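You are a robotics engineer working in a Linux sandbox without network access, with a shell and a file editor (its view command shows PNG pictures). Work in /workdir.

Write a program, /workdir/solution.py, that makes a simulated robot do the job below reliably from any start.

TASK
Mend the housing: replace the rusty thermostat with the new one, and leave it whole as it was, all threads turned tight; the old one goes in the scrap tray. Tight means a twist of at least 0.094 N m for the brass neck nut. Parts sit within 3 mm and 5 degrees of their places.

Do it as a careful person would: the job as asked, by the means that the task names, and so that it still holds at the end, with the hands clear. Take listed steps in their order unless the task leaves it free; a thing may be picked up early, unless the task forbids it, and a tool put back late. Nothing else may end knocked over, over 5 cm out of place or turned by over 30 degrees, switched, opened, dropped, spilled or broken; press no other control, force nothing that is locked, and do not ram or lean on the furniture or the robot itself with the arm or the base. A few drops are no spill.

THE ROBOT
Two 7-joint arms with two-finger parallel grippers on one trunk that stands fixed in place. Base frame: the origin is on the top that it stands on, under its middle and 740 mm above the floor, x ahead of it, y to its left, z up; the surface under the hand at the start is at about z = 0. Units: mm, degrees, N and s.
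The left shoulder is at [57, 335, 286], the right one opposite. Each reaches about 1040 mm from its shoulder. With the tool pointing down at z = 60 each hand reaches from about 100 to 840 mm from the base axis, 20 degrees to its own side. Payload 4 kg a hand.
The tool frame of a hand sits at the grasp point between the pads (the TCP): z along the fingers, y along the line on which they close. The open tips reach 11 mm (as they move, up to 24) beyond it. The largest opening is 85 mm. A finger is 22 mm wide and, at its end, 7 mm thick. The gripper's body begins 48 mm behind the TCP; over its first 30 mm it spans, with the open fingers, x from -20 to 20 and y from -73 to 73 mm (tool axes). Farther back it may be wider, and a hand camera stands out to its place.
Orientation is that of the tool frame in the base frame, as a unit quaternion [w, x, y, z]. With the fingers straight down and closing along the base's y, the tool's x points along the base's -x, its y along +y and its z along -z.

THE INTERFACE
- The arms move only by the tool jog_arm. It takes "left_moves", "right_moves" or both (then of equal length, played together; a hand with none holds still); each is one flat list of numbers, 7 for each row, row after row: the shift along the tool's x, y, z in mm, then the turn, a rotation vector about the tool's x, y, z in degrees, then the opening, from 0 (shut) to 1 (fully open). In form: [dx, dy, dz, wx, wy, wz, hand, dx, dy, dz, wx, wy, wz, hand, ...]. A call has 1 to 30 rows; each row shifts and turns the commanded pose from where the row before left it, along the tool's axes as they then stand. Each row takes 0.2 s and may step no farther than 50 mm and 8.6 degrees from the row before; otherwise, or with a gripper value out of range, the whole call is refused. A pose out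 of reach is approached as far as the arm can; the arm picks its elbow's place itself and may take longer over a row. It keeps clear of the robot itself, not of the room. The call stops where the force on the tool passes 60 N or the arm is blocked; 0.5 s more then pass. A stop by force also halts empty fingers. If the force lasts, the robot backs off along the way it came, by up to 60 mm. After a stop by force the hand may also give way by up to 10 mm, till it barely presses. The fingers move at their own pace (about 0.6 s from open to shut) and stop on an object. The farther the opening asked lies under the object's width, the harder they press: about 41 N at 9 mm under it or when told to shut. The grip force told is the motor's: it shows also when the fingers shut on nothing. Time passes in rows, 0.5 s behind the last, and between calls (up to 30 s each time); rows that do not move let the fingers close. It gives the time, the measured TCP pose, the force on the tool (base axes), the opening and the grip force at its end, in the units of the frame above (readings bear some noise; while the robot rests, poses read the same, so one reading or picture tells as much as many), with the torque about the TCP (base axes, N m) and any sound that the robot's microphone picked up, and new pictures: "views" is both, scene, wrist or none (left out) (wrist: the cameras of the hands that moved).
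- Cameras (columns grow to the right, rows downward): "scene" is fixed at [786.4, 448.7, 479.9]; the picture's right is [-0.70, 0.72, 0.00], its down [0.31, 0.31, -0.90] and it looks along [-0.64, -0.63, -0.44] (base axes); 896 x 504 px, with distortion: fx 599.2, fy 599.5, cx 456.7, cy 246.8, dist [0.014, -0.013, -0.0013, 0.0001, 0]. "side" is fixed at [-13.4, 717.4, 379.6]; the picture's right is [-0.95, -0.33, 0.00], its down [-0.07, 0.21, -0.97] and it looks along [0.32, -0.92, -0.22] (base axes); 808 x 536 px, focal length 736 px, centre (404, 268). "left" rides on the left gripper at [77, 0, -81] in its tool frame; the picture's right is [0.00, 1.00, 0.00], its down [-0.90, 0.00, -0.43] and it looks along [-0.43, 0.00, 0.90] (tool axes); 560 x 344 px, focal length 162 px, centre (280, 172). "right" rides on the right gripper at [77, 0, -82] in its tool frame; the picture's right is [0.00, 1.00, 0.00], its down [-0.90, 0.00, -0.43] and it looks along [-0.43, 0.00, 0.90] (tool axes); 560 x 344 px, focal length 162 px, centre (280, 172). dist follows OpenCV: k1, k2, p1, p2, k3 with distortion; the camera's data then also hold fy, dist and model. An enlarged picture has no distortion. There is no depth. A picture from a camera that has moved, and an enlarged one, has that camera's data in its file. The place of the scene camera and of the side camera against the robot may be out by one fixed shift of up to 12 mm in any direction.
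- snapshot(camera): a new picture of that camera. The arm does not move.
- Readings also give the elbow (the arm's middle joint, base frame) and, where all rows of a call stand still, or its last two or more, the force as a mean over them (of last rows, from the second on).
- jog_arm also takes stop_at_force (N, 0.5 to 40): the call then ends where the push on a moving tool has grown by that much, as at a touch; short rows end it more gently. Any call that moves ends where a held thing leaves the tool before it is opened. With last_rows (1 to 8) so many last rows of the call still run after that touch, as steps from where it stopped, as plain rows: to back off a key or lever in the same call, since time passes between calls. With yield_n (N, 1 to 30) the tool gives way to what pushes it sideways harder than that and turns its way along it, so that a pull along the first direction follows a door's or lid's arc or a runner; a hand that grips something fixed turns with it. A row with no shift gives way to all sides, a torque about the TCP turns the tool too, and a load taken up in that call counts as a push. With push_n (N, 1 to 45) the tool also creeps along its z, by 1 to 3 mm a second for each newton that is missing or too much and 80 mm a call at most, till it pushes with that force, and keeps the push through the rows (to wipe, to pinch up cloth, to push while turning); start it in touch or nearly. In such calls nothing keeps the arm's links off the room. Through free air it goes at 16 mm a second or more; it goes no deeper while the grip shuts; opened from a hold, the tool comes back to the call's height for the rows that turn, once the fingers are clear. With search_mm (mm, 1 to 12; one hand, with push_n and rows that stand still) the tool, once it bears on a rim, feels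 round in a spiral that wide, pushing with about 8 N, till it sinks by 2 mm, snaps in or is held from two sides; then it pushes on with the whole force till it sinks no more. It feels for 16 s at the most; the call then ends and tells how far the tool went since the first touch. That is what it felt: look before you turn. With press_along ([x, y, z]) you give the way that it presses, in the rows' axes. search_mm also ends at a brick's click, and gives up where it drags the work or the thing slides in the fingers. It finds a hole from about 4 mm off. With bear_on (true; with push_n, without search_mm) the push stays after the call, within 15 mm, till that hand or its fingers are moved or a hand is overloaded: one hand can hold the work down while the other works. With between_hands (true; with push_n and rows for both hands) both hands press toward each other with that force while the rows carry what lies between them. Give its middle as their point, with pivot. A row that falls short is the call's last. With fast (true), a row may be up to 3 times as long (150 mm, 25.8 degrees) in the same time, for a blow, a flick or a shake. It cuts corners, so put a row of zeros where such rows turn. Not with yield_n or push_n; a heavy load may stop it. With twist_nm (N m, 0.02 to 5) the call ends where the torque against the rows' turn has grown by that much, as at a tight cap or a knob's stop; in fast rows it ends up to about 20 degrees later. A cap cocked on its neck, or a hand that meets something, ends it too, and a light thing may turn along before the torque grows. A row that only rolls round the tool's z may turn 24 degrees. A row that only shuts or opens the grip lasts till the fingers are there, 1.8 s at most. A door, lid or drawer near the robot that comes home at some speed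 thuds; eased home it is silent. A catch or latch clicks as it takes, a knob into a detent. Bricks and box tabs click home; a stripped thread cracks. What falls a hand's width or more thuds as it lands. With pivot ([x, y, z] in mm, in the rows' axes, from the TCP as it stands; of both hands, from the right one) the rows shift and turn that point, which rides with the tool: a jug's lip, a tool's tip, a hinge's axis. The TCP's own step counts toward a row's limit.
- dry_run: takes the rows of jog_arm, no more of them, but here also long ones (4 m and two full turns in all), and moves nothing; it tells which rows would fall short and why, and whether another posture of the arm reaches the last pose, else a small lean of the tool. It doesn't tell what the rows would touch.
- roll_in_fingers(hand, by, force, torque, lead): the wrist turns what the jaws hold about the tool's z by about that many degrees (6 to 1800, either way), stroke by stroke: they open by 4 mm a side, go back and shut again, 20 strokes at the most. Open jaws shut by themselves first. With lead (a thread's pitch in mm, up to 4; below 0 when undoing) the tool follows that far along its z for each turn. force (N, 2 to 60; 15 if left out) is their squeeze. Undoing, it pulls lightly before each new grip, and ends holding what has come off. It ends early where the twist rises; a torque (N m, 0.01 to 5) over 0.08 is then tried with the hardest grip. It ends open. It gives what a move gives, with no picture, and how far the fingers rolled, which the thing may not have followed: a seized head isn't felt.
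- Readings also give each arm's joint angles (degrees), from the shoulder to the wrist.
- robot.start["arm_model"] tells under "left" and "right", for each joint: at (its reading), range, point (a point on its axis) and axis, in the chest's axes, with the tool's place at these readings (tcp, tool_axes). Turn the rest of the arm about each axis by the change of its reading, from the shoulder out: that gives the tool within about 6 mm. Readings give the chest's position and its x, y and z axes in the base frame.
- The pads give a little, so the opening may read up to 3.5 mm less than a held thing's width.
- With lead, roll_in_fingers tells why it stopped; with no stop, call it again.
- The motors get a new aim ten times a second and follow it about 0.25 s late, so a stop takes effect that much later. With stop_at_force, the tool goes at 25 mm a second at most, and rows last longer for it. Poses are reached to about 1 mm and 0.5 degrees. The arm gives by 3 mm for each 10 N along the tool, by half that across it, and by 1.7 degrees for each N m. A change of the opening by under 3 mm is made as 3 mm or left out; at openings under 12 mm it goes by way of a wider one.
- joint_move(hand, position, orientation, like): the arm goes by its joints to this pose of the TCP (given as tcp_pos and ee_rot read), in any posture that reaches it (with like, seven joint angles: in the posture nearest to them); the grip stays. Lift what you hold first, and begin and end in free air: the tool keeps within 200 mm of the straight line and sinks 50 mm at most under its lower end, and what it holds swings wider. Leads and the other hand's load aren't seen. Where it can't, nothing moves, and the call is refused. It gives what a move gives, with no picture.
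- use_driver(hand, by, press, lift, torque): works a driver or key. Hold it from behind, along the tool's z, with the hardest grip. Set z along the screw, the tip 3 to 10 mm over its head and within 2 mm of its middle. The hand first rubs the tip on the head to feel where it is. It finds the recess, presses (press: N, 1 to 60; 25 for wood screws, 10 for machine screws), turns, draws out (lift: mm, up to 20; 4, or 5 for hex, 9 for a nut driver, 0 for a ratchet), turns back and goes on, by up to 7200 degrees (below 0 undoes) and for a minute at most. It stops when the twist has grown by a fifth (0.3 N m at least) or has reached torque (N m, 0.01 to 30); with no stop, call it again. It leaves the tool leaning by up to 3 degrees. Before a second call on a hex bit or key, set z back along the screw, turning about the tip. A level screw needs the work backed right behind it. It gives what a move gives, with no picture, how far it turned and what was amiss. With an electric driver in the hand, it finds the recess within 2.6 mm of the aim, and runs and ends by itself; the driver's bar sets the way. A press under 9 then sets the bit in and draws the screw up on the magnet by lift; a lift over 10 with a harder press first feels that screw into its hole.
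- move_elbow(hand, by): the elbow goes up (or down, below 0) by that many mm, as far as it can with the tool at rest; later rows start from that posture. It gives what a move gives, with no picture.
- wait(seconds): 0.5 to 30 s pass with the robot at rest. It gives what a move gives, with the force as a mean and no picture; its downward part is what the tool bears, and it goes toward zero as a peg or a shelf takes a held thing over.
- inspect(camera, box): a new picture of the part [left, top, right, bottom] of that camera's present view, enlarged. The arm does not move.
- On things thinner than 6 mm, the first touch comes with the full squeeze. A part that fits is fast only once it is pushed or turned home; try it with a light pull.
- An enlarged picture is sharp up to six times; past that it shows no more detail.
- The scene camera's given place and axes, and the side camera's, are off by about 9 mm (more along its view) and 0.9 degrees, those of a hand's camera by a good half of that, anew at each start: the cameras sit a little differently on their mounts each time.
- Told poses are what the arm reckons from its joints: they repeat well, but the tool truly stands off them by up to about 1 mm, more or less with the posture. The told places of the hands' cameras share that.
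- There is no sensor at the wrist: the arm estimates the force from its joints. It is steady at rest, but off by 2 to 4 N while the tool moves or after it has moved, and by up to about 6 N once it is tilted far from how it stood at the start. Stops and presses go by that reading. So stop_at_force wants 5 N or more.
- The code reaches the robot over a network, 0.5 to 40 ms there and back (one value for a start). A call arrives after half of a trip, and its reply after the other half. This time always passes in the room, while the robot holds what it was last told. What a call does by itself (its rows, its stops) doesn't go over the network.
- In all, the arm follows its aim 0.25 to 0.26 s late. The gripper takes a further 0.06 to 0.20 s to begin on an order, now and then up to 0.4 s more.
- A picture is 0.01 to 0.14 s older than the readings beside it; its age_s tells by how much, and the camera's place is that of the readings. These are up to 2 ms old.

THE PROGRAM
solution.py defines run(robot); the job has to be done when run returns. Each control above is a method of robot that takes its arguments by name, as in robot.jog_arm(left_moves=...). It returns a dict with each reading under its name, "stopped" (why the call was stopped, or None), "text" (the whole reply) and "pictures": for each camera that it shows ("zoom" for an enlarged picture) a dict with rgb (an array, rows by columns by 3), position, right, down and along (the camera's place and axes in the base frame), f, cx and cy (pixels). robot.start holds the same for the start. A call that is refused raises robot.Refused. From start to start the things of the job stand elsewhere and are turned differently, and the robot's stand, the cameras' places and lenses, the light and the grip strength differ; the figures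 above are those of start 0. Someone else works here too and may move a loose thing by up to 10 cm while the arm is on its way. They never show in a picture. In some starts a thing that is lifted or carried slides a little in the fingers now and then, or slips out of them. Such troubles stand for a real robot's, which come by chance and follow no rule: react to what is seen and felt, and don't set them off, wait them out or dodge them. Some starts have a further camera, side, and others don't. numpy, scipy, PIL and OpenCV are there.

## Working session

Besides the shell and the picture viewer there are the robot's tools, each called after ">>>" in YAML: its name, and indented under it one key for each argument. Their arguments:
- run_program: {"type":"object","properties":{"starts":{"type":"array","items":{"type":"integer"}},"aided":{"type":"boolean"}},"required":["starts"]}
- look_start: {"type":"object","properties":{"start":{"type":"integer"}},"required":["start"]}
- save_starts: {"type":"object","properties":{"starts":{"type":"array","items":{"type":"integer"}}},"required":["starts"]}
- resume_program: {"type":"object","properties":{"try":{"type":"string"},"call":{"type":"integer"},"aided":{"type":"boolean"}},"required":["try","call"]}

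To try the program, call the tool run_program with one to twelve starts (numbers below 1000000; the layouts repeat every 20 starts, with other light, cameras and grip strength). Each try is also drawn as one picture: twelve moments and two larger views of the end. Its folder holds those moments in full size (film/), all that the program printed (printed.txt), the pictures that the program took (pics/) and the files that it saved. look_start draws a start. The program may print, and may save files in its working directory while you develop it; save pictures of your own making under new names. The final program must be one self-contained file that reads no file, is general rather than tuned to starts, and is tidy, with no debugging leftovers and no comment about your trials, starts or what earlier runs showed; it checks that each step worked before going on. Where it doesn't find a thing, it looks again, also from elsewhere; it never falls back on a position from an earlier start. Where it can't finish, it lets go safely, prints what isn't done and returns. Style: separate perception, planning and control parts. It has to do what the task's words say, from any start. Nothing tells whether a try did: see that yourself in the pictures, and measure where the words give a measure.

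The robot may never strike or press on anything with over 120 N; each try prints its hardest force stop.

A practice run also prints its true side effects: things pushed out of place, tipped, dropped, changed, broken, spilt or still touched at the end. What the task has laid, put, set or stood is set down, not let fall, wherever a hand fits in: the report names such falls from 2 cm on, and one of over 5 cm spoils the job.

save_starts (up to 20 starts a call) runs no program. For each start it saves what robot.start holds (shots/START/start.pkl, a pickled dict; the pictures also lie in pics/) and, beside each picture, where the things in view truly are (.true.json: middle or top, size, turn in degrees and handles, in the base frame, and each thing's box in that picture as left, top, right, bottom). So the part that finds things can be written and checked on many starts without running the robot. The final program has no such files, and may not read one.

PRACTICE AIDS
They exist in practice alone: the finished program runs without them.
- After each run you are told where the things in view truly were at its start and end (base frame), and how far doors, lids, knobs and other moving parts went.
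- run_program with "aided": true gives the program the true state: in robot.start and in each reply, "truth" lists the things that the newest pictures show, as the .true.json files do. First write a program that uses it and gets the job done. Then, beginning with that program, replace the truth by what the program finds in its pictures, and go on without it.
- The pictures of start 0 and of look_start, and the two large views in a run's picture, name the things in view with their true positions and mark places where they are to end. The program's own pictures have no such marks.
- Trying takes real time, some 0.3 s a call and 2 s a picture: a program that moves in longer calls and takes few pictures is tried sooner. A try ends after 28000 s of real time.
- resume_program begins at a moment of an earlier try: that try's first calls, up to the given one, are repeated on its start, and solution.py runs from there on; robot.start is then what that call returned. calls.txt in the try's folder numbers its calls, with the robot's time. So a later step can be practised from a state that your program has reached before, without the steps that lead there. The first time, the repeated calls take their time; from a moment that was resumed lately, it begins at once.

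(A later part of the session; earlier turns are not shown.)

```bash
cd /workdir; cat src/e_plan.py src/f_hand.py
```

```text
# ---------------------------------------------------------------- planning

OUTWARD = {"left": 1, "right": -1}
ROOM = 12.0         # kept between the hand and everything else
LOW_THINGS = 46.0   # nothing that the program has no model of stands higher
CRUISE = 400.0      # a height at which the hand is above everything


class Item:
    def __init__(self, name, thing):
        self.name, self.thing, self.pose = name, thing, None

    def __str__(self):
        return "the " + self.name


class Bench:
    """What is known of where things are."""

    def __init__(self):
        self.housing, self.tray = Item("housing", HOUSING), Item("scrap tray", TRAY)
        self.neck = Item("outlet neck", NECK)
        self.old, self.new = Item("rusty thermostat", OLD_THERMOSTAT), Item("new thermostat", NEW_THERMOSTAT)
        self.nuts = [Item("first nut", NUT), Item("second nut", NUT)]
        self.items = [self.housing, self.tray, self.neck, self.old, self.new, *self.nuts]
        self.board, self.wood, self.clutter = None, USUAL_WOOD, None

    def furnish(self, housing):
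        """Takes the board and the fitted parts to be where the housing's pose puts them."""
        self.housing.pose, self.board = housing, housing @ BOARD
        self.neck.pose, self.old.pose = housing.raised(NECK_SEAT), housing.raised(THERMOSTAT_SEAT)
        for nut, stud in zip(self.nuts, STUDS):
            nut.pose = self.on_stud(stud, NUT_SEAT)

    def move_housing(self, pose):
        change = pose @ self.housing.pose.inverse()
        for item in self.items[1:]:
            if item.pose and length((item.pose.p - self.housing.pose.p)[:2]) < 65:
                item.pose = change @ item.pose
        self.housing.pose = pose

    def on_stud(self, stud, z, yaw=0.0):
        return Pose.level(self.housing.pose @ [stud, 0, z], yaw)

    def stud_under(self, pose):
        """The stud that a nut in this pose sits on, if any."""
        for stud in STUDS:
            if length((pose.p - self.on_stud(stud, 0).p)[:2]) < 2.5 and pose.p[2] < THREAD_START + 1.5:
                return stud
        return None

    def obstacles(self, *without):
        """Points on everything that stands up from the board, the leaflet behind it included."""
        clouds = [item.pose @ item.thing.bulk for item in self.items if item.pose and item not in without]
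        if self.board:
            leaflet = box(span(320, 16), [163], np.arange(0, 280, 12))
            leaflet[:, 1] += 0.4 * leaflet[:, 2]
            clouds += [self.board @ leaflet, self.board @ box([-304, 304], span(140, 10), [40])]
        return np.vstack([np.zeros((0, 3)), *clouds])

    def resting(self, view, pixel, rise):
        """The point on a line of sight that lies rise above whatever it is over."""
        surfaces = [(self.housing.pose, 100, 70, PLATE_TOP), (self.tray.pose, 62, 52, BOARD_TOP + 4),
                    (self.board, 310, 150, BOARD_TOP)]
        for frame, half_x, half_y, z in surfaces:
            point = view.on_level(pixel, z + rise)
            if frame and (abs(frame.inverse() @ point)[:2] < [half_x, half_y]).all():
                return point
        return view.on_level(pixel, rise)


def shoulder(side):
    return np.array([57, 335 * OUTWARD[side], 286.0])


def easy_yaw(side, point):
    """The tool's heading at which the wrist is in the middle of its roll."""
    return bearing(point - shoulder(side)) + 180


def roll(side, pose):
    return wrap(pose.yaw - easy_yaw(side, pose.p))


def strain(side, pose):
    """How awkward a pose is for an arm: 0 when easy, infinite when out of reach."""
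    stretch = length(pose @ [0, 0, -309.5] - shoulder(side))
    margins = [(718 - stretch) / 50, (length((pose.p - shoulder(side))[:2]) - 245) / 50,
               (155 - abs(roll(side, pose))) / 50]
    return 10 * sum(max(1 - margin, 0) ** 2 for margin in margins) if min(margins) > 0 else np.inf


def reaches(side, point):
    return np.isfinite(strain(side, pointing_down(point, easy_yaw(side, point))))


def hand_boxes(gap, load=None):
    """Corners of boxes, in the tool's frame, that cover the hand and the points of its load."""
    tip, half = tip_reach(gap), gap / 2
    boxes = [([-11, -half - 8, -48], [11, half + 8, tip]), ([-14, -half - 16, -48], [14, half + 16, tip - 8]),
             ([-20, -half - 30, -48], [20, half + 30, tip - 34]), ([-22, -62 - gap / 8, -80], [22, 62 + gap / 8, -48]),
             ([-55, -45, -330], [45, 45, -78]), ([40, -28, -150], [102, 28, -70])]
    if load is not None:
        boxes.append((load.min(0), load.max(0)))
    return np.array(boxes, float)


def clearance(pose, boxes, cloud):
    points = (pose.inverse() @ cloud)[:, None]
    outside = np.maximum(np.maximum(boxes[:, 0] - points, points - boxes[:, 1]), 0)
    return np.sqrt((outside ** 2).sum(-1).min(initial=1e6))


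def hardship(side, pose, boxes, cloud):
    """What speaks against a pose: an awkward arm, and lack of room."""
    return strain(side, pose) + 60 * max(1 - clearance(pose, boxes, cloud) / ROOM, 0) ** 2


def line(start, goal, stride, turn=8.0):
    """Poses along the straight way to a goal."""
    step = start.step_to(goal)
    count = int(max(np.ceil(length(step[:3]) / stride), np.ceil(length(step[3:]) / turn), 1))
    return [start.nudged(step * (i + 1) / count) for i in range(count)]


def sweep(side, start, goal, stride):
    """Poses along an arc round the shoulder, which keeps the arm within its reach and its roll."""
    def terms(pose):
        away = pose.p - shoulder(side)
        lean = pointing_down(pose.p, pose.yaw).step_to(pose)[3:]
        return np.r_[length(away[:2]), bearing(away), pose.p[2], easy_yaw(side, pose.p) + roll(side, pose), lean]

    first, change = terms(start), terms(goal) - terms(start)
    way = length([change[0], (first[0] + max(change[0], 0)) * np.radians(change[1]), change[2]])
    count = int(max(np.ceil(way / stride), np.ceil((abs(change[3]) + length(change[4:])) / 8), 1))
    poses = []
    for i in range(count + 1):
        radius, angle, z, yaw, *lean = first + change * i / count
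        poses.append(pointing_down(Pose.level([*shoulder(side)[:2], z], angle) @ [radius, 0, 0], yaw) @ Pose.turn(lean))
    return poses


def route(side, start, goal, boxes, cloud, stride):
    """Up, across at the least height that clears everything, and down again."""
    height = max(start.p[2], goal.p[2], LOW_THINGS + ROOM + boxes[:, 1, 2].max())
    while True:
        across = sweep(side, start.raised(height - start.p[2]), goal.raised(height - goal.p[2]), stride)
        if height > CRUISE or min(clearance(pose, boxes, cloud) for pose in across) > ROOM - 2:
            return line(start, across[0], stride) + across + line(across[-1], goal, stride / 2)
        height += 8


def stroke_middle(side, housing, stud):
    """The tool's heading at mid-stroke on a nut: the fingers close square to the way to the spout."""
    inward = housing.yaw + bearing(MOUTH.p - [stud, 0, 0])
    place = housing @ [stud, 0, NUT_SEAT + NUT.grip]
    return min((inward, inward + 180), key=lambda yaw: (yaw != inward) + max(
        strain(side, pointing_down(place, yaw + end)) for end in (-40, 40)))


def free_spots(bench, item, start):
    """Poses on bare board for an item, with what speaks against each; the best come first."""
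    thing, board = item.thing, bench.board
    others = [other.pose @ other.thing.bulk for other in bench.items if other.pose and other is not item]
    taken = cKDTree(np.vstack([bench.clutter, board @ along(rectangle(298, 150, 0), 300)[0], *others])[:, :2])
    places = board @ box(span(270, 15), span(120, 15), [BOARD_TOP + thing.foot])
    places = places[(abs(bench.housing.pose.inverse() @ places)[:, :2] > [100, 70]).any(1)]
    spots = []
    for turn in range(0, thing.period, 30 if thing is NUT else 90):
        ground = np.vstack([thing.bulk, [0, 0, 0]]) @ rotation([0, 0, board.yaw + turn]).T
        room = taken.query((places[:, None] + ground)[..., :2])[0].min(1)
        costs = np.maximum(30 - room, 0) + 0.08 * np.linalg.norm((places - start)[:, :2], axis=1)
        if bench.new.pose and thing is NECK:
            costs += 0.3 * np.maximum(150 - np.linalg.norm((places - bench.new.pose.p)[:, :2], axis=1), 0)
        spots += [(cost, Pose.level(place, board.yaw + turn)) for cost, place in zip(costs[room > 6], places[room > 6])]
    return sorted(spots, key=lambda spot: spot[0])
# ---------------------------------------------------------------- control

OPEN, SHUT = 85.0, 0.0


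class Mishap(Exception):
    """A step went wrong."""


class Hand:
    """One arm with its gripper and camera.  pose is what it measures, aim what it was told."""

    def __init__(self, robot, side):
        self.robot, self.side = robot, side
        self.mount = CAMERA
        self.note(robot.start)
        self.aim, self.opening = self.pose, min(self.gap, OPEN)

    def note(self, reply):
        w, x, y, z = reply[self.side + "_ee_rot"]
        self.pose = Pose(reply[self.side + "_tcp_pos"], Rotation.from_quat([x, y, z, w]).as_matrix())
        self.gap = reply[self.side + "_finger_gap"]
        self.twist = reply[self.side + "_torque"][2]
        self.joints = reply[self.side + "_joint angles"]
        self.stopped = reply["stopped"]

    def play(self, rows, **options):
        """Runs through rows of a pose and an opening; False if the arm was stopped on the way."""
        for first in range(0, len(rows), 30):
            numbers = []
            for pose, self.opening in rows[first:first + 30]:
                step = np.round(self.aim.step_to(pose), 1)
                self.aim = self.aim.nudged(step)
                numbers += [*step.tolist(), self.opening / OPEN]
            self.note(self.robot.jog_arm(**{self.side + "_moves": numbers}, **options))
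            if self.stopped:
                self.aim = self.pose
                return False
        return True

    def work(self, rows):
        """Plays rows that must run to their end."""
        if not self.play(rows) or length(self.pose.p - self.aim.p) > 8:
            self.aim = self.pose
            raise Mishap(f"the {self.side} hand did not get where it was sent")

    def fly(self, poses, opening=None):
        """Moves through free air, where the measured pose can correct the aim's drift."""
        self.work([(pose, self.opening if opening is None else opening) for pose in poses])
        self.aim = self.aim.nudged(0.4 * self.aim.step_to(self.pose))

    def creep(self, goal, force, stride=3.0):
        """Goes straight toward a goal until it touches something; returns how far short it ended."""
        start = self.aim
        if self.play([(pose, self.opening) for pose in line(start, goal, stride)], stop_at_force=force):
            return 0.0
        way = goal.p - start.p
        short = (goal.p - self.pose.p) @ way / max(length(way), 1e-6)
        self.aim = goal.moved(-short * way / max(length(way), 1e-6))
        return short

    def jaws(self, opening):
        self.work([(self.aim, opening)])

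    def rise(self, height):
        self.work([(pose, self.opening) for pose in line(self.aim, self.aim.raised(height), 10)])

    def feel_for_hole(self):
        """Presses lightly and spirals until what it holds sinks in."""
        self.play([(self.aim, self.opening)] * 3, push_n=8, search_mm=4)
        self.aim = self.pose

    def lift_elbow(self):
        """Undoes the sideways swing that the elbow gathers as the wrist rolls."""
        if abs(self.joints[2]) > 22:
            self.note(self.robot.move_elbow(hand=self.side, by=200))

    def unwind(self, pose):
        """Goes to a pose in the arm's plain posture, the elbow over the way to the hand."""
        x, y, z, w = Rotation.from_matrix(pose.R).as_quat().tolist()
        heading, mirror = bearing(pose.p - shoulder(self.side)), OUTWARD[self.side]
        like = [-mirror * heading, 5, 0, 87, 0, 90, -mirror * roll(self.side, pose)]
        self.note(self.robot.joint_move(hand=self.side, position=pose.p.tolist(), orientation=[w, x, y, z], like=like))
        self.aim = self.pose

    def look(self, point=None, radius=0.0):
        """A view from the hand's camera: all of it, or enlarged round a point."""
        if point is None:
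            picture = self.robot.snapshot(camera=self.side)["pictures"][self.side]
        else:
            full = self.robot.start["pictures"][self.side]
            size = np.array(full["rgb"].shape[1::-1])
            seen = (self.pose @ self.mount).inverse() @ point
            depth = max(seen[2], 30.0)
            half = size / size[1] * np.clip(full["f"] * radius * length(seen) / depth ** 2, size[1] / 12, size[1] / 2)
            middle = np.clip([full["cx"], full["cy"]] + full["f"] * seen[:2] / depth, half, size - half)
            corners = np.round([*(middle - half), *(middle + half)]).astype(int).tolist()
            picture = self.robot.inspect(camera=self.side, box=corners)["pictures"]["zoom"]
        return View(picture, self.pose, self.mount, self.gap)


class Spanner:
    """A hand that turns a nut in strokes of one flat; way is 1 to undo it and -1 to do it up."""

    def __init__(self, hand, place, yaw, middle):
        self.hand, self.place, self.yaw, self.middle = hand, np.array(place, float), yaw, middle

    def turn(self, by, opening=SHUT, stride=20):
        """Rows that turn about the nut, and follow its thread while they grip it."""
        count, rows = int(np.ceil(abs(by) / stride - 1e-6)), []
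        for _ in range(count):
            self.yaw += by / count
            self.place[2] += PITCH * by / count / 360 if opening == SHUT else 0
            rows.append((pointing_down(self.place, self.yaw), opening))
        return rows

    def regrip(self, way, stride=20):
        here = pointing_down(self.place, self.yaw)
        back = self.turn(-60 * way, NUT.opening - 2, stride)
        return [(here, NUT.opening - 2), *back, (back[-1][0], SHUT)]

    def finish_stroke(self, way):
        rest = self.middle + 30 * way - self.yaw
        if abs(rest) > 0.5:
            self.hand.work(self.turn(rest))

    def strokes(self, way, count):
        for done in range(0, count, 3):
            self.hand.work([row for _ in range(min(count - done, 3)) for row in self.regrip(way) + self.turn(60 * way)])
            if abs(self.hand.gap - NUT.width) > 0.8:
                raise Mishap("the nut does not follow the fingers")

    def comes_away(self):
        """Pulls lightly; if the nut holds on, the hand goes back."""
        hand = self.hand
        here, height = hand.aim, hand.pose.p[2]
        hand.work([(here.raised(4), SHUT)])
        if hand.pose.p[2] - height > 2.2:
            return True
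        hand.work([(here, SHUT)])
        return False

    def turn_home(self, wedge):
        """Turns on in small steps until the nut's twist has wedged the jaws open by that much."""
        narrowest = min(self.hand.gap, NUT.width + 0.4)
        for _ in range(160):
            if self.yaw < self.middle - 29:
                self.hand.work(self.regrip(-1, 6))
            self.hand.work(self.turn(-6, stride=6))
            narrowest = min(narrowest, self.hand.gap)
            if self.hand.gap > narrowest + wedge:
                return
        raise Mishap("the nut does not get tight")

    def holding_twist(self):
        """The twist that the nut withstands: what short turns take with the jaws shut, less with them open."""
        means = []
        for opening in (SHUT, NUT.opening):
            self.hand.jaws(opening)
            twists = []
            for _ in range(8):
                self.hand.work(self.turn(6, opening, 6) + self.turn(-6, opening, 6))
                twists.append(self.hand.twist)
            means.append(np.mean(twists))
        return means[0] - means[1]
```

```bash
cd /workdir; cat src/g_worker.py src/h_job.py
```

```text
class Worker:
    """Looks and handles with one hand at a time, and keeps the bench's record up to date."""

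    def __init__(self, robot):
        self.hands = [Hand(robot, side) for side in OUTWARD]
        self.hand, self.bench = self.hands[0], Bench()
        self.load = None    # the item in the fingers
        self.held = None    # its pose in the tool's frame

    # ---- getting about

    def boxes(self, opening):
        if self.load:
            return hand_boxes(self.load.thing.width, self.held @ self.load.thing.bulk)
        return hand_boxes(opening)

    def go(self, goal, opening=None):
        hand = self.hand
        opening = hand.opening if opening is None or self.load else opening
        poses = route(hand.side, hand.aim, goal, self.boxes(max(opening, hand.gap)),
                      self.bench.obstacles(self.load), 24 if self.load else 44)
        hand.fly(poses, opening)
        hand.lift_elbow()

    def easiest(self, tools, opening, *without):
        """The cost and index of the best of some tool poses; the earlier are slightly preferred."""
        hand, cloud, boxes = self.hand, self.bench.obstacles(self.load, *without), self.boxes(opening)
        return min((hardship(hand.side, tool, boxes, cloud) + 0.1 * index
                    + 0.02 * abs(roll(hand.side, tool) - roll(hand.side, hand.aim)), index)
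                   for index, tool in enumerate(tools))

    def park(self, hand):
        place = np.array([260, 550 * OUTWARD[hand.side], CRUISE + 20])
        hand.fly(line(hand.aim, hand.aim.raised(place[2] - hand.aim.p[2]), 40))
        hand.unwind(pointing_down(place, easy_yaw(hand.side, place)))

    def use_hand_for(self, *points):
        """Changes hands if only the other one reaches all the points."""
        other = self.hands[self.hand is self.hands[0]]
        if self.load or all(reaches(self.hand.side, point) for point in points):
            return
        if all(reaches(other.side, point) for point in points):
            self.park(self.hand)
            self.hand = other
            if other.mount is CAMERA:
                self.calibrate(self.bench.housing.pose)

    # ---- looking

    def look_past_load(self, point=None, radius=0.0):
        view = self.hand.look(point, radius)
        if self.load:
            view.hide(self.held @ self.load.thing.bulk)
        return view

    def find_housing(self):
        """The housing's rough pose, from high above the table."""
        hand = self.hand
        hand.fly(line(hand.aim, hand.aim.raised(CRUISE + 20 - hand.aim.p[2]), 40), CHECK_GAP)
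        for x, y in ((330, 40), (470, -20), (420, 220), (330, -150), (560, 100)):
            station = np.array([x, y, CRUISE])
            hand.unwind(pointing_down(station, easy_yaw(hand.side, station) - 125 * OUTWARD[hand.side]))
            view = hand.look()
            for pixel in Chart(view, Pose([450, 0, PLATE_TOP]), 400, 550).patches(HOUSING, USUAL_WOOD)[:4]:
                guess = Pose(view.on_level(pixel, PLATE_TOP) - [0, 0, PLATE_TOP])
                pose = recognise(HOUSING, guess, [hand.look(guess.p, 170)], 65, rise=6, tilt=0.7, sure=0.72)
                if pose:
                    return Pose.level([*pose.p[:2], 0], pose.yaw)
        raise Mishap("the housing is not to be seen")

    def calibrate(self, housing):
        """Finds how the camera sits on the hand, from the housing and the fingers; returns the housing's pose."""
        hand, sightings = self.hand, []
        stations = [(0, 70, 300, -110)] + [(0, 0, 195, turn) for turn in range(-120, 121, 60)] + [(-60, 40, 270, 30)]
        for x, y, z, turn in stations:
            place = housing @ [x, y, z]
            self.go(pointing_down(place, easy_yaw(hand.side, place) + turn * OUTWARD[hand.side]), CHECK_GAP)
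            view = hand.look(housing @ [0, 0, PLATE_TOP], 120)
            pose = recognise(HOUSING, housing, [view], 25, turn=4, rise=10, tilt=1, sure=0.6)
            if pose:
                sightings.append((view, pose))
        while len(sightings) >= 4:
            mount, housing, errors = calibrate(sightings)
            if errors.max() < 0.9:
                hand.mount = mount
                view = hand.look(hand.pose @ [11, 0, 5], 22)
                fingers = recognise_fingers(view)
                if fingers:
                    hand.mount, housing, _ = calibrate(sightings, (view, fingers))
                return housing
            del sightings[errors.argmax()]
        raise Mishap("the views of the housing do not agree")

    def stations(self):
        """Takes the hand to one place after another from which it overlooks the board."""
        board = self.bench.board
        for x, y, z in ((0, 20, 340), (-190, 0, 280), (190, 0, 280), (0, -120, 300), (0, 60, 300)):
            turns = (90, 270, 0, 180) if y < 50 else (270, 0, 180, 90)
            for tool in (pointing_down(board @ [x, y, z], board.yaw + turn) for turn in turns):
                if strain(self.hand.side, tool) < 15:
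                    self.go(tool, 14)
                    yield self.look_past_load()
                    break

    def survey_board(self):
        """Notes the board's colour, and where it is bare."""
        chart = Chart(next(self.stations()), self.bench.board.raised(BOARD_TOP), 300, 150)
        self.bench.wood = chart.commonest_tint()
        self.bench.clutter = chart.clutter(self.bench.wood)

    def examine(self, item, guess, loose, **options):
        view = self.look_past_load(guess.p, 0.55 * item.thing.size + loose + 8)
        return recognise(item.thing, guess, [view], loose, **options)

    def search(self, item):
        """Looks for an item from where the hand is, and then from elsewhere."""
        bench, thing = self.bench, item.thing
        twins = [other.pose.p for other in bench.items if other.pose and other.thing is thing and other is not item]
        for view in itertools.chain([self.look_past_load()], self.stations()):
            chart = Chart(view, bench.board.raised(BOARD_TOP + thing.foot), 460, 300)
            for pixel in chart.patches(thing, bench.wood)[:5]:
                guess = Pose.level(bench.resting(view, pixel, thing.foot), 0)
                pose = self.examine(item, guess, thing.size / 4 + 6)
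                if pose and all(length(pose.p - twin) > thing.size / 2 for twin in twins):
                    return pose
        raise Mishap(f"{item} is not to be seen")

    def track_housing(self):
        """Measures the housing from where the hand is; what is on it moves with it."""
        bench = self.bench
        known = bench.housing.pose
        guess = Pose.level([*known.p[:2], 0], known.yaw)
        view = self.look_past_load(guess @ [0, 0, PLATE_TOP], 120)
        pose = recognise(HOUSING, guess, [view], 5, turn=2, rise=0.7, tilt=0.15)
        bench.move_housing(pose or self.search(bench.housing))
        if not pose:
            raise Mishap("the housing had to be found again")

    def locate(self, item, goal=None):
        """Brings the open hand over an item and measures it; returns the tool's pose for gripping it."""
        thing = item.thing
        for _ in range(4):
            item.pose = item.pose or self.search(item)
            self.use_hand_for(*[pose @ [0, 0, thing.grip] for pose in (item.pose, goal) if pose])
            holds = [hold for hold in thing.holds() if thing.period < 360 or not goal
                     or np.isfinite(strain(self.hand.side, goal @ hold))] or thing.holds()
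            cost, index = self.easiest([item.pose @ hold for hold in holds], thing.opening, item)
            if not np.isfinite(cost):
                raise Mishap(f"{item} is out of reach")
            tool = item.pose @ holds[index]
            top = max((item.pose @ thing.bulk)[:, 2].max(), LOW_THINGS)
            self.go(tool.nudged([0, 0, -max(top + ROOM + 26 - tool.p[2], 30), 0, 0, 0]), thing.opening)
            item.pose = self.examine(item, item.pose, 12)
            if item.pose:
                seen = min((item.pose @ hold for hold in thing.holds()), key=lambda pose: length(tool.step_to(pose)))
                if length(tool.step_to(seen)) < 6:
                    return seen
        raise Mishap(f"{item} does not stay in view")

    # ---- handling

    def grip(self, item, tool):
        """Comes down along the tool's axis with a light touch, and shuts the fingers on an item."""
        hand = self.hand
        back = (tool.inverse() @ hand.aim.p)[2]
        hand.fly(line(hand.aim, tool.nudged([0, 0, back, 0, 0, 0]), 20))
        if hand.creep(tool, 7, stride=5) > 2:
            raise Mishap(f"the hand met something on its way to {item}")
        hand.jaws(SHUT)
        if abs(hand.gap - item.thing.width) > 1.3:
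            raise Mishap(f"the fingers did not close well on {item}")

    def take_up(self, item, pose, height):
        """Lifts the item that the fingers have closed on."""
        self.load, self.held = item, self.hand.aim.inverse() @ pose
        self.hand.creep(self.hand.aim.raised(height), 20, stride=5)
        self.check_hold()

    def pick(self, item, goal=None):
        if self.load is not item:
            tool = self.locate(item, goal)
            self.grip(item, tool)
            self.take_up(item, item.pose, 30)

    def still_holds(self):
        if self.load and abs(self.hand.gap - self.load.thing.width) > 3:
            self.load.pose, self.load = None, None
        return self.load is not None

    def check_hold(self):
        """Makes sure that the load is in the fingers, and measures how it sits there."""
        item = self.load
        if not self.still_holds():
            raise Mishap(f"{item} has left the fingers")
        view = self.hand.look(self.hand.pose @ self.held.p, 0.5 * item.thing.size + 10)
        held = recognise_held(item.thing, self.held, view)
        if not held:
            raise Mishap(f"it is not clear how {item} sits in the fingers")
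        self.held = held

    def tool_for(self, pose):
        return pose @ self.held.inverse()

    def easiest_turn(self, goal, period):
        """The cost and pose of the easiest among the goal's equivalent headings."""
        goals = [goal @ Pose.level((0, 0, 0), turn) for turn in range(0, 360, period)]
        cost, index = self.easiest([self.tool_for(pose) for pose in goals], SHUT, self.bench.housing)
        return cost, goals[index]

    def lower(self, goal):
        """Lowers the load from above its goal until it bears; returns how far above the goal that was."""
        hand, tool = self.hand, self.tool_for(goal)
        hand.fly(line(hand.aim, tool.raised(hand.aim.p[2] - tool.p[2]), 10))
        return hand.creep(tool.raised(-8), 6) - 8

    def release(self):
        """Lets go, rises, and looks where the item has come to rest."""
        hand, item = self.hand, self.load
        item.pose = hand.pose @ self.held
        hand.jaws(item.thing.opening)
        self.load = None
        hand.rise(35)
        item.pose = self.examine(item, item.pose, 6, turn=15)
        if not item.pose:
            raise Mishap(f"{item} is not where it was put")

    def set_down(self, goal):
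        self.go(self.tool_for(goal).raised(25))
        self.check_hold()
        if abs(self.lower(goal)) > 4:
            self.bench.clutter = np.vstack([self.bench.clutter, goal.p])
            raise Mishap(f"{self.load} did not touch down where it should")
        self.release()

    def lay_aside(self):
        """Sets the load down on a bare part of the board."""
        options = []
        for cost, spot in free_spots(self.bench, self.load, self.hand.aim.p):
            if options and cost > min(options, key=lambda option: option[0])[0]:
                break
            trouble, spot = self.easiest_turn(spot, self.load.thing.period)
            if np.isfinite(trouble):
                options.append((cost + trouble, spot))
        if not options:
            raise Mishap(f"there is no room for {self.load}")
        self.set_down(min(options, key=lambda option: option[0])[1])

    def fit_in(self, seat, depth, rim):
        """Lowers the load into a seat, given in the housing's frame, and keeps hold of it.

        It is clear of the housing at depth above the seat, and would bear on a rim at rim above it.
        """
        bench = self.bench
        self.go(self.tool_for(bench.housing.pose @ seat).raised(depth + ROOM))
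        self.track_housing()
        self.check_hold()
        goal = bench.housing.pose @ seat
        high = self.lower(goal)
        if rim / 2 < high < depth + 3:
            self.hand.feel_for_hole()
            high = (self.hand.pose @ self.held.p - goal.p)[2]
        if not -4 < high < max(rim / 2, 2):
            raise Mishap(f"{self.load} does not go into its place")

    def recover(self):
        """Gets clear after a mishap: with the load, if it is still held."""
        hand = self.hand
        if not self.still_holds() and hand.opening == SHUT:
            hand.play([(hand.aim, min(hand.gap + 12, OPEN))])
        if hand.aim.p[2] < 200:
            hand.creep(hand.aim.raised(25 if self.load else 60), 25, stride=5)
# ---------------------------------------------------------------- the job

STROKES = round((THREAD_START - NUT_SEAT) / PITCH * 6)


def get_ready(worker):
    bench = worker.bench
    for hand in worker.hands:
        if hand is not worker.hand:
            worker.park(hand)
    bench.furnish(worker.find_housing())
    bench.furnish(worker.calibrate(bench.housing.pose))
    worker.survey_board()
    for item in (bench.tray, bench.new):
        item.pose = worker.search(item)


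def look_at_stud(worker, nut, stud):
    """Brings the hand over a stud and measures the nut on it; returns the heading at mid-stroke."""
    bench = worker.bench
    place = bench.on_stud(stud, THREAD_START + NUT.grip + 28).p
    worker.use_hand_for(place)
    middle = stroke_middle(worker.hand.side, bench.housing.pose, stud)
    worker.go(pointing_down(place, middle), NUT.opening)
    worker.track_housing()
    view = worker.hand.look(bench.on_stud(stud, NUT_SEAT + 3).p, 20)
    nut.pose = recognise_on_stud(bench.on_stud(stud, NUT_SEAT), view)
    if not nut.pose:
        raise Mishap(f"{nut} is not on its stud")
    return middle


def grip_on_stud(worker, nut, stud, lead=0):
    """Grips the nut on a stud by those flats that are nearest to lead degrees past mid-stroke."""
    middle = look_at_stud(worker, nut, stud)
    yaw = wrap(nut.pose.yaw + 90, middle + lead, 60)
    place = nut.pose.p + [0, 0, NUT.grip]
    worker.grip(nut, pointing_down(place, yaw))
    return Spanner(worker.hand, place, yaw, middle)


def strokes_to_top(nut):
    return round((THREAD_START - nut.pose.p[2]) / PITCH * 6)


def take_nut_off(worker, nut):
    stud = nut.pose and worker.load is not nut and worker.bench.stud_under(nut.pose)
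    if stud:
        spanner = grip_on_stud(worker, nut, stud)
        spanner.finish_stroke(1)
        spanner.strokes(1, min(strokes_to_top(nut), STROKES) - 5)
        for _ in range(16):
            if spanner.comes_away():
                break
            spanner.strokes(1, 1)
        else:
            raise Mishap(f"{nut} does not come off")
        worker.take_up(nut, worker.hand.aim @ NUT.holds()[0].inverse(), 15)
    worker.pick(nut)
    worker.lay_aside()


def take_neck_off(worker):
    worker.survey_board()
    worker.pick(worker.bench.neck)
    worker.lay_aside()


def in_tray(bench):
    return bench.old.pose and (abs(bench.tray.pose.inverse() @ bench.old.pose.p) < [42, 32, 33]).all()


def place_in_tray(worker):
    """The easiest pose for the old thermostat on the tray's floor."""
    tray = worker.bench.tray.pose
    options = []
    for offset in box(span(26, 13), span(16, 16), [4 + OLD_THERMOSTAT.foot]):
        cost, pose = worker.easiest_turn(Pose.level(tray @ offset, tray.yaw), 45)
        options.append((cost + 0.3 * length(offset[:2]), pose))
    cost, pose = min(options, key=lambda option: option[0])
    if not np.isfinite(cost):
        raise Mishap("the scrap tray is out of reach")
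    return pose


def scrap_old_thermostat(worker):
    bench = worker.bench
    bench.tray.pose = bench.tray.pose or worker.search(bench.tray)
    worker.pick(bench.old, bench.tray.pose)
    worker.go(worker.tool_for(place_in_tray(worker)).raised(45))
    bench.tray.pose = worker.examine(bench.tray, bench.tray.pose, 10, turn=8, tilt=0.5)
    if not bench.tray.pose:
        raise Mishap("the scrap tray is not where it was")
    worker.set_down(place_in_tray(worker))
    if not in_tray(bench):
        raise Mishap(f"{bench.old} is not in the tray")


def sits_in(bench, item, height):
    off = bench.housing.pose.raised(height).inverse() @ item.pose
    return length(off.p[:2]) < 2.6 and abs(off.p[2]) < 1.8 and off.tilt < 2.5


def fit_part(worker, item, height, depth, rim):
    bench = worker.bench
    worker.pick(item, bench.housing.pose.raised(height))
    _, goal = worker.easiest_turn(bench.housing.pose.raised(height), item.thing.period)
    worker.fit_in(bench.housing.pose.inverse() @ goal, depth, rim)
    worker.release()
    worker.track_housing()
    if not sits_in(bench, item, height):
        raise Mishap(f"{item} does not sit right")


def start_thread(worker, nut, stud):
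    """Puts a nut on its stud and turns it back, then forth, until a pull shows that it has caught."""
    bench = worker.bench
    worker.pick(nut, bench.on_stud(stud, THREAD_START))
    hand = worker.hand
    middle = stroke_middle(hand.side, bench.housing.pose, stud)
    upright = pointing_down((0, 0, 0), middle) @ worker.held
    worker.fit_in(bench.housing.pose.inverse() @ bench.on_stud(stud, THREAD_START, upright.yaw), 2.5, 2.5)
    for _ in range(3):
        axis = hand.aim @ worker.held
        turns = [*np.arange(10, 31, 20), *np.arange(10, -31, -20)]
        start = wrap(hand.aim.yaw, middle) - middle
        hand.work([(worker.tool_for(axis.raised(-1.2) @ Pose.level((0, 0, 0), turn - start)), SHUT) for turn in turns])
        hand.work([(hand.aim.raised(1), SHUT)])
        spanner = Spanner(hand, [*axis.p[:2], THREAD_START + NUT.grip - 0.2], middle - 30, middle)
        if not spanner.comes_away():
            nut.pose, worker.load = bench.on_stud(stud, THREAD_START), None
            return spanner
        hand.creep(hand.aim.raised(-12), 6)
        hand.feel_for_hole()
    raise Mishap(f"{nut} does not catch its thread")


def screw_nut_on(worker, nut, stud):
    if worker.load is not nut and nut.pose and worker.bench.stud_under(nut.pose) == stud:
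        spanner = grip_on_stud(worker, nut, stud)
        if spanner.comes_away():
            worker.take_up(nut, nut.pose.raised(4), 15)
            raise Mishap(f"{nut} had not caught its thread")
        spanner.finish_stroke(-1)
        spanner.strokes(-1, STROKES - strokes_to_top(nut) - 8)
    else:
        spanner = start_thread(worker, nut, stud)
        spanner.strokes(-1, STROKES - 3)
    spanner.turn_home(0.45)
    worker.hand.jaws(NUT.opening)
    worker.hand.rise(35)


def tighten_nut(worker, nut, stud):
    spanner = grip_on_stud(worker, nut, stud, lead=10)
    spanner.turn_home(0.8)
    twist = spanner.holding_twist()
    worker.hand.rise(35)
    look_at_stud(worker, nut, stud)
    print(f"{nut}: {twist:.2f} N m, {nut.pose.p[2] - NUT_SEAT:.1f} mm above its seat")
    if twist < TIGHT or nut.pose.p[2] > NUT_SEAT + 1.5:
        raise Mishap(f"{nut} is not tight on its seat")


def steps(bench):
    """The job: what each step is called, the function that does it, and its arguments."""
    nuts = list(zip(bench.nuts, STUDS))
    return [("find the housing, the tray and the new thermostat", get_ready, ()),
            *[(f"take {nut} off", take_nut_off, (nut,)) for nut in bench.nuts],
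            ("take the outlet neck off", take_neck_off, ()),
            ("put the rusty thermostat in the scrap tray", scrap_old_thermostat, ()),
            ("fit the new thermostat", fit_part, (bench.new, THERMOSTAT_SEAT, 29, 4)),
            ("fit the outlet neck", fit_part, (bench.neck, NECK_SEAT, 20, 20)),
            *[(f"screw {nut} on", screw_nut_on, (nut, stud)) for nut, stud in nuts],
            *[(f"tighten {nut}", tighten_nut, (nut, stud)) for nut, stud in nuts]]


def persist(worker, name, step, arguments, tries=6):
    """Does a step, and gets clear and does it again after each mishap; False if it never works."""
    for attempt in range(tries):
        try:
            if attempt:
                worker.recover()
            if attempt % 3 == 2 and worker.load:
                worker.lay_aside()
            step(worker, *arguments)
            return True
        except (Mishap, worker.hand.robot.Refused) as mishap:
            print(f"While trying to {name}: {mishap}")
    return False


def withdraw(worker):
    """Sets down what is still held, and takes the hand up and away."""
    worker.recover()
    if worker.load:
        worker.lay_aside()
    worker.hand.fly(line(worker.hand.aim, worker.hand.aim.raised(max(300 - worker.hand.aim.p[2], 0)), 30))


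def run(robot):
    worker = Worker(robot)
    remaining = steps(worker.bench)
    while remaining and persist(worker, *remaining[0]):
        del remaining[0]
    persist(worker, "get the hand clear", withdraw, ())
    print("Not done: " + "; ".join(name for name, _, _ in remaining) if remaining else "The housing is mended.")
```

```bash
cd /workdir; ls dev runs; cat dev/build.py dev/harness.py dev/ed.py dev/lg.sh dev/off.py; nproc; free -g
```

```text
dev:
build.py
c1.py
c2.py
c3.py
common.py
e1.py
e10.py
e11.py
e12.py
e13.py
e14.py
e15.py
e16.py
e2.py
e3.py
e4.py
e5.py
e6.py
e7.py
e8.py
e9.py
ed.py
eng.py
eng2.py
gauge.py
harness.py
lefts.png
lg.sh
lib.py
lib2.py
m.png
m2.png
mont.py
mounts.pkl
off.py
rights.png
scenes.png
t1.py
t10.py
t11.py
t2.py
t3.py
t4.py
t5.py
t6.py
t7.py
t8.py
t9.py

runs:
002_start0
003_start0
004_start0
005_start0
006_start0
007_start0
008_start0
009_start0
010_start0
010_start5
011_start0
011_start11
011_start17
011_start22
011_start35
011_start53
011_start6
011_start9
012_start11
013_start0
014_start0
015_start0
016_start0
017_start0
018_start0
019_start101
019_start102
019_start104
019_start105
019_start106
019_start109
019_start110
019_start111
019_start112
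019_start115
019_start116
019_start117
import glob, sys
src = '\n\n'.join(open(f).read().strip('\n') + '\n' for f in sorted(glob.glob('/workdir/src/[a-z]_*.py')))
for extra in sys.argv[1:]: src += '\n\n' + open(f'/workdir/dev/{extra}.py').read()
compile(src, 'solution.py', 'exec'); open('/workdir/solution.py', 'w').write(src); print(len(src.split('\n')), 'lines')
# ---- dev harness
import pickle, traceback
np.set_printoptions(precision=1, suppress=True, linewidth=220)
LOG = open('log.txt', 'w', buffering=1); ST = dict(t=0, n=0, calls=0, truth=None, q=0)
def say(*a): print(f"[{ST['t']:.0f}s c{ST['calls']}]", *a, file=LOG)
_print = print
def print(*a, **k):
    if 'file' not in k: _print(f"[{ST['t']:.0f}s c{ST['calls']} v{ST['n']}]", *a); _print('!!', *a, file=LOG)
    else: _print(*a, **k)
class Spy:
    def __init__(s, r): s.r = r; s.start = r.start; s.Refused = r.Refused
    def __getattr__(s, name):
        f = getattr(s.r, name)
        def g(**k):
            r = f(**k); ST['calls'] += 1; ST['t'] = r.get('t', ST['t']); ST['last'] = r
            if r.get('pictures'): ST['truth'] = r.get('truth'); ST['pic'] = r['pictures']
            snd = [l for l in r['text'].split('\n') if 'sound' in l or 'heard' in l or 'reach' in l or 'short' in l]
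            if snd: say('NOTE', snd)
            if r.get('stopped'): say('  stop:', r['stopped'][:110])
            if name in ('joint_move', 'move_elbow'): say('  joints', r[k['hand'] + '_joint angles'], r[k['hand'] + '_tcp_pos'])
            return r
        return g
_look = Hand.look
def look(self, point=None, radius=0.):
    v = _look(self, point, radius); ST['n'] += 1; v.n = ST['n']; v.truth = ST['truth']
    pic = list(ST['pic'].values())[0]; v.raw = pic['rgb']
    pickle.dump(dict(jpg=cv2.imencode('.png', pic['rgb'])[1], f=pic['f'], cx=pic['cx'], cy=pic['cy'], tcp=self.pose.p, R=self.pose.R, gap=self.gap, mount=(self.mount.p, self.mount.R), truth=v.truth), open(f'v{v.n:03d}.pkl', 'wb'))
    return v
Hand.look = look
NAMES = {id(HOUSING): 'water housing', id(TRAY): 'scrap tray', id(NUT): 'brass neck nut', id(NECK): 'outlet neck', id(NEW_THERMOSTAT): 'new thermostat', id(OLD_THERMOSTAT): 'rusty thermostat', id(FINGERS): 'fingers'}
CENTRE = {'water housing': [0, 0, 48.5], 'scrap tray': [0, 0, 14], 'outlet neck': [0, .5, 31.5]}
def overlay(thing, pose, view, text):
    im = view.raw[..., ::-1].copy(); t = Trace(thing, pose, view); near = max(.35, 1 / t.scale); f, w = t.seek(near)
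    for u, vis, a, b in zip(t.pixels, t.visible, f, w):
        if np.abs(u).max() < 1e4 and vis: cv2.circle(im, tuple(np.round(u * 16).astype(int)), 16, (0, 255, 0) if b > .5 and abs(a) < near * t.scale else (0, 0, 255), -1, cv2.LINE_AA, 4)
    cv2.putText(im, text, (5, 40), 0, 0.55, (0, 255, 255), 1, cv2.LINE_AA); cv2.imwrite(f'o{view.n:03d}.jpg', im)
def tell(tag, thing, pose, view, guess):
    name = NAMES[id(thing)]; p = pose or ST['best']; q = support(thing, p, [view]); err = ''
    c = p @ CENTRE.get(name, [0, 0, 0]); T = [t for t in view.truth or [] if t['name'] == name and 'centre' in t]
    if T:
        t = min(T, key=lambda t: length(c - t['centre'])); err = f"err {c - t['centre']} {wrap(p.yaw - t['yaw'], 0, thing.period):.1f} truetilt {t['tilt']}"
    say(f'  v{view.n} {tag} {name} {"ok" if pose else "NONE"} q{q:.2f} {p.p} yaw {p.yaw:.1f} tilt {p.tilt:.1f} d{p.p - guess.p} {err}')
    overlay(thing, p, view, f'{name} q{q:.2f} {"" if pose else "NONE"}')
_match = match
def match(thing, guesses, shifts, grain, views, *a, **k):
    r = _match(thing, guesses, shifts, grain, views, *a, **k); ST['best'] = r[0]
    if thing is FINGERS: say(f'  v{views[0].n} fingers q{r[1]:.2f}', views[0].tool.step_to(r[0])); overlay(thing, r[0], views[0], '')
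    return r
_rec, _held, _stud, _cal = recognise, recognise_held, recognise_on_stud, calibrate
def recognise(thing, guess, views, *a, **k):
    p = _rec(thing, guess, views, *a, **k); tell('see', thing, p, views[0], guess); return p
def recognise_held(thing, held, view):
    h = _held(thing, held, view); tell('held', thing, h and view.tool @ h, view, view.tool @ held); say('     held step', h and held.step_to(h), h and h.p); return h
def recognise_on_stud(seat, view):
    p = _stud(seat, view); tell('stud', NUT, p, view, seat); return p
def calibrate(s, f=None):
    r = _cal(s, f); say('  calib', CAMERA.step_to(r[0]).round(2), r[1].p, round(r[1].yaw, 2), 'errors', [round(e, 2) for e in r[2].tolist()], 'fingers', bool(f)); return r
def traced(cls, name, after):
    f = getattr(cls, name)
    def g(self, *a, **k):
        r = f(self, *a, **k); say(name, after(self, r, a)); return r
    setattr(cls, name, g)
def hs(h): return f'{h.side[0]} {h.pose.p} yaw {h.pose.yaw:.1f} off {h.pose.p - h.aim.p} gap {h.gap} j {np.round(h.joints).astype(int)}'
traced(Hand, 'creep', lambda h, r, a: f'short {r:.1f} {hs(h)}')
traced(Hand, 'feel_for_hole', lambda h, r, a: hs(h))
traced(Hand, 'jaws', lambda h, r, a: f"{a[0]:.0f} gap {h.gap} force {ST['last'][h.side + '_finger_force']}")
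traced(Spanner, 'holding_twist', lambda h, r, a: f'{r:.2f}')
traced(Worker, 'go', lambda w, r, a: hs(w.hand))
traced(Worker, 'lower', lambda w, r, a: f'high {r:.1f}')
traced(Spanner, 'comes_away', lambda s, r, a: f'{r} {s.hand.pose.p}')
traced(Spanner, 'strokes', lambda s, r, a: f'{a} {hs(s.hand)}')
traced(Spanner, 'turn_home', lambda s, r, a: f'{hs(s.hand)} at {s.yaw - s.middle:.0f} z {s.place[2]:.2f}')
_persist = persist
def persist(worker, name, *a, **k):
    say('=====', name); return _persist(worker, name, *a, **k)
_run = run
def run(robot):
    try: _run(Spy(robot))
    except Exception: print(traceback.format_exc())
    print('end')
def sub(name, old, new, count=1):
    p = f'/workdir/{name}'; s = open(p).read()
    assert s.count(old) >= 1, (name, old[:60]); assert count == 0 or s.count(old) == count, (name, s.count(old), old[:60])
    open(p, 'w').write(s.replace(old, new))
def between(name, start, end, new):
    p = f'/workdir/{name}'; s = open(p).read(); i = s.index(start); j = s.index(end, i + 1) if end else len(s)
    open(p, 'w').write(s[:i] + new + s[j:])
#!/bin/bash
# lg.sh run_dir [from_pattern] [lines]
grep -v "stop: stopped in row.*force on the tool changed" /workdir/runs/$1/log.txt | grep -v "comes_away False" | sed 's/truetilt/tt/; s/  */ /g' | grep -A${3:-400} -m1 -- "${2:-=====}" | cut -c1-${4:-170}
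import sys, pickle, glob
sys.path.insert(0, '/workdir/dev')
for f_ in sorted(glob.glob('/workdir/src/[a-f]_*.py')): exec(compile(open(f_).read(), f_, 'exec'))
from mont import mont
from common import truth
np.set_printoptions(precision=2, suppress=True, linewidth=220)
def load(path, mount=None):
    d = pickle.load(open(path, 'rb'))
    v = View(d, Pose(d['tcp'], d['R']), mount or CAMERA, d['gap']); v.raw = d['rgb']; v.truth = d.get('truth'); v.gap = d['gap']; v.name = path.split('/')[-1][:-4]
    return v
def tr(view, name): return [t for t in view.truth if name in t['name'] and 'centre' in t]
def draw(view, items=(), up=2, text=''):
    im = view.raw[..., ::-1].copy(); im[view.clear == 0] = im[view.clear == 0] * 0.8 + [40, 0, 40]
    im = cv2.resize(im, None, fx=up, fy=up, interpolation=cv2.INTER_CUBIC)
    for thing, pose in items:
        t = Trace(thing, pose, view); near = max(.35, 1 / t.scale); f, w = t.seek(near)
        for u, vis, a, b in zip((t.pixels + .5) * up - .5, t.visible, f, w):
            if np.abs(u).max() < 1e4 and vis: cv2.circle(im, tuple(np.round(u * 16).astype(int)), 24, (0, 255, 0) if b > .5 and abs(a) < near * t.scale else (0, 0, 255), -1, cv2.LINE_AA, 4)
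    cv2.putText(im, view.name + ' ' + text, (5, 28), 0, 0.9, (0, 255, 255), 2, cv2.LINE_AA)
    return im
def rectify(view, pose, half, res):
    hx, hy = (half, half) if np.isscalar(half) else half
    X, Y = np.meshgrid(np.arange(-hx, hx + 1e-6, res), -np.arange(-hy, hy + 1e-6, res))
    return view.read(view.raw, view.project(pose @ np.stack([X, Y, 0 * X], -1)))[..., ::-1]
def show(p): return f'{p.p} yaw {p.yaw:.2f} tilt {p.tilt:.2f}'
2
               total        used        free      shared  buff/cache   available
Mem:               3           0           3           0           0           3
Swap:              0           0           0
```

```bash
cd /workdir; ls runs/019_start101 | head -30; cat runs/019_start101/printed.txt | head -50; for s in 101 105 109 117; do echo == $s; grep -n -i -E "left the tool|thud|slid|slip" runs/019_start$s/log.txt | head; done
```

```text
calls.txt
film
film.png
log.txt
o002.jpg
o003.jpg
o004.jpg
o005.jpg
o006.jpg
o007.jpg
o008.jpg
o009.jpg
o010.jpg
o013.jpg
o015.jpg
o016.jpg
o017.jpg
o018.jpg
o019.jpg
o020.jpg
o021.jpg
o022.jpg
o023.jpg
o024.jpg
o025.jpg
o027.jpg
o030.jpg
o031.jpg
o032.jpg
o033.jpg
[30s c18 v7] NOTE ['left hand out of reach, approached as far as the arm can: row 1']
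[34s c21 v8] NOTE ['left hand out of reach, approached as far as the arm can: row 1']
[178s c67 v18] NOTE ['left hand out of reach, approached as far as the arm can: row 1']
[187s c75 v20] NOTE ['left hand out of reach, approached as far as the arm can: row 1']
[313s c112 v23] NOTE ['left hand out of reach, approached as far as the arm can: row 1']
[337s c126 v27] While trying to take the outlet neck off: the outlet neck has left the fingers
[372s c165 v57] NOTE ['left hand out of reach, approached as far as the arm can: row 1']
[372s c171 v63] While trying to take the outlet neck off: the outlet neck is not to be seen
[406s c213 v99] While trying to take the outlet neck off: the outlet neck is not to be seen
[441s c255 v135] While trying to take the outlet neck off: the outlet neck is not to be seen
[476s c297 v171] While trying to take the outlet neck off: the outlet neck is not to be seen
[511s c339 v207] While trying to take the outlet neck off: the outlet neck is not to be seen
[514s c340 v207] Not done: take the outlet neck off; put the rusty thermostat in the scrap tray; fit the new thermostat; fit the outlet neck; screw the first nut on; screw the second nut on; tighten the first nut; tighten the second nut
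[514s c340 v207] end
== 101
99:[337s c126]   stop: stopped in row 6 (left hand): the held thing left the tool; the commanded pose is now the measured one
== 105
== 109
186:!! NOTE ['heard: thud']
187:[437s c199]   stop: stopped in row 6 (left hand): the held thing left the tool; the commanded pose is now the measured one
== 117
```

```bash
cd /workdir; grep -n -B14 -A10 "does not follow" runs/019_start105/log.txt | grep -v "force on the tool changed" | sed 's/truetilt/tt/; s/  */ /g' | cut -c1-190; echo; grep -n -B12 -A8 "does not follow" runs/019_start109/log.txt | grep -v "force on the tool changed" | sed 's/truetilt/tt/; s/  */ /g' | cut -c1-190
```

```text
166-[416s c184] v48 see brass neck nut ok q0.95 [590. 85.1 18.7] yaw 90.3 tilt 0.1 d[ 0.4 -0.5 0.1] err [-0. 0.1 -0.3] 0.3 tt 0
167-[419s c186] creep short 0.0 l [589.8 85. 38.3] yaw 120.3 off [-0.2 -0. 0.1] gap 23.9 j [25 53 0 75 0 52 35]
168-[420s c187] jaws 0 gap 12.8 force 28.3
169-[422s c188] creep short 0.0 l [589.9 84.8 68.8] yaw 120.3 off [-0.1 -0.3 0.6] gap 12.8 j [25 50 0 74 0 56 35]
170-[422s c189] v49 held brass neck nut ok q0.86 [589.9 84.9 49.3] yaw 90.3 tilt 0.1 d[-0. 0.1 -0. ] err [-0.1 -0.1 0.3] 0.3 tt 0
171-[422s c189] held step [ 0.1 0. -0. 0.1 -0. 0. ] [-0.1 0. 19.5]
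172-[425s c190] go l [584.6 -33.2 122.2] yaw 155.2 off [-0. -0.1 -0.4] gap 12.8 j [38 54 9 55 -8 71 -6]
173-[425s c191] v50 see water housing ok q0.94 [529.3 -33. -0. ] yaw -0.0 tilt 0.0 d[-0.2 0. -0. ] err [-0.7 0. -0.5] -0.0 tt 0
174-[425s c192] v51 held brass neck nut ok q0.93 [584.5 -33.2 102.7] yaw 125.2 tilt 0.1 d[-0. -0. -0.] err [ 0.5 -0.2 -0.3] 0.2 tt 0
175-[425s c192] held step [-0. 0. -0. 0.1 -0.1 0. ] [-0.1 0. 19.5]
177-[428s c194] creep short 8.5 l [584.9 -33. 109. ] yaw 155.2 off [ 0.5 0. -0. ] gap 12.8 j [38 55 9 56 -8 70 -6]
178-[428s c194] lower high 0.5
179-[432s c198] comes_away False [584. -32.5 108.4]
180:!! While trying to screw the first nut on: the nut does not follow the fingers
181-[445s c201] creep short 0.0 l [584.2 -32.7 167.7] yaw 125.4 off [-0.1 0.2 -0. ] gap 26.8 j [ 28 53 -18 51 14 78 13]
182-[447s c202] go l [583.4 -33. 136.6] yaw 155.4 off [-0.5 0. 0.1] gap 23.6 j [ 30 54 -11 54 9 73 -15]
183-[447s c203] v52 see water housing ok q0.90 [529.6 -33.2 0.2] yaw 0.0 tilt 0.0 d[ 0.3 -0.2 0.2] err [-0.4 -0.2 -0.3] 0.0 tt 0
184-[447s c204] v53 stud brass neck nut ok q0.86 [584.4 -33.1 88.8] yaw 18.3 tilt 0.0 d[-0.2 0.1 7.1] err [-0.6 -0.1 0.8] 0.3 tt 0
185-[450s c206] creep short 0.0 l [584.6 -33. 108.3] yaw 168.3 off [ 0.1 0.1 -0. ] gap 23.6 j [ 31 55 -8 56 7 69 -27]
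186-[451s c207] jaws 0 gap 12.8 force 28.4
187-[452s c209] comes_away False [584.8 -33.2 108.2]
188-[535s c219] strokes (-1, 27) l [584.6 -33.3 102.1] yaw 125.2 off [ 0.1 -0.2 -0.4] gap 13.1 j [ 20 61 -39 55 35 74 2]
189-[589s c272] turn_home l [584.9 -33.5 101.9] yaw 137.8 off [ 0.4 -0.4 0.4] gap 13.7 j [ 21 60 -36 55 32 73 -9] at -18 z 101.54
190-[590s c273] jaws 24 gap 23.6 force 0.1

202-[454s c217] jaws 0 gap 12.8 force 24.0
203-[456s c218] creep short 0.0 l [542.8 146.8 68. ] yaw 82.9 off [ 0.3 -0.1 0.2] gap 12.8 j [18 43 -4 90 4 47 73]
204-[456s c219] v63 held brass neck nut ok q0.83 [542.9 146.4 48.4] yaw -7.2 tilt 0.3 d[ 0. -0.5 -0.1] err [-0.1 -1.6 0.4] -0.2 tt 180
205-[456s c219] held step [ 0.1 -0.5 -0.1 0.1 0. 0. ] [ 0.5 -0.1 19.6]
206-[460s c220] go l [584.1 -33.9 123.3] yaw 155.2 off [-0.4 -0.3 0.2] gap 12.8 j [ 40 54 13 55 -11 72 -4]
207-[460s c221] v64 see water housing ok q0.93 [530.4 -33.5 -0.2] yaw -0.2 tilt 0.0 d[ 0.1 -0.1 -0.2] err [ 0.4 -0.5 -0.7] -0.2 tt 0
208-[460s c222] v65 held brass neck nut ok q0.95 [584.7 -34.1 103.7] yaw 65.1 tilt 0.1 d[ 0. -0. -0.] err [ 1.7 -1.1 0.7] 0.1 tt 180
209-[460s c222] held step [-0. -0. -0. 0.1 -0. -0. ] [ 0.5 -0.1 19.6]
211-[463s c224] creep short 8.7 l [585.3 -33.1 109.1] yaw 155.2 off [ 0.4 0.3 -0. ] gap 12.8 j [ 40 55 13 56 -11 70 -4]
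212-[463s c224] lower high 0.7
213-[467s c228] comes_away False [585. -32.7 108.7]
214:!! While trying to screw the first nut on: the nut does not follow the fingers
215-[480s c231] creep short 0.0 l [585.5 -34. 168.3] yaw 125.2 off [ 0. -0.5 0.6] gap 26.8 j [ 29 53 -14 50 11 78 15]
216-[482s c232] go l [585.1 -34.1 136. ] yaw 155.2 off [-0.1 -0.2 -0.2] gap 23.6 j [ 32 54 -7 53 6 73 -13]
217-[482s c233] v66 see water housing ok q0.90 [530.4 -33.6 0.1] yaw -0.1 tilt 0.0 d[ 0. -0.1 0.1] err [ 0.4 -0.6 -0.4] -0.1 tt 0
218-[482s c234] v67 stud brass neck nut ok q0.89 [585.5 -33.5 87.2] yaw 18.5 tilt 0.0 d[0.1 0.2 5.7] err [ 0.5 -0.5 -0.8] 0.5 tt 180
219-[485s c236] creep short 0.0 l [585.7 -33.6 106.7] yaw 168.5 off [ 0.2 -0. -0.1] gap 23.6 j [ 33 55 -4 56 4 69 -25]
220-[486s c237] jaws 0 gap 13.2 force 23.3
221-[487s c239] comes_away False [585.7 -33.5 106.9]
222-[547s c247] strokes (-1, 20) l [585.5 -33.9 102.7] yaw 125.4 off [ 0. -0.3 0.3] gap 12.8 j [ 21 60 -36 55 32 73 3]
```

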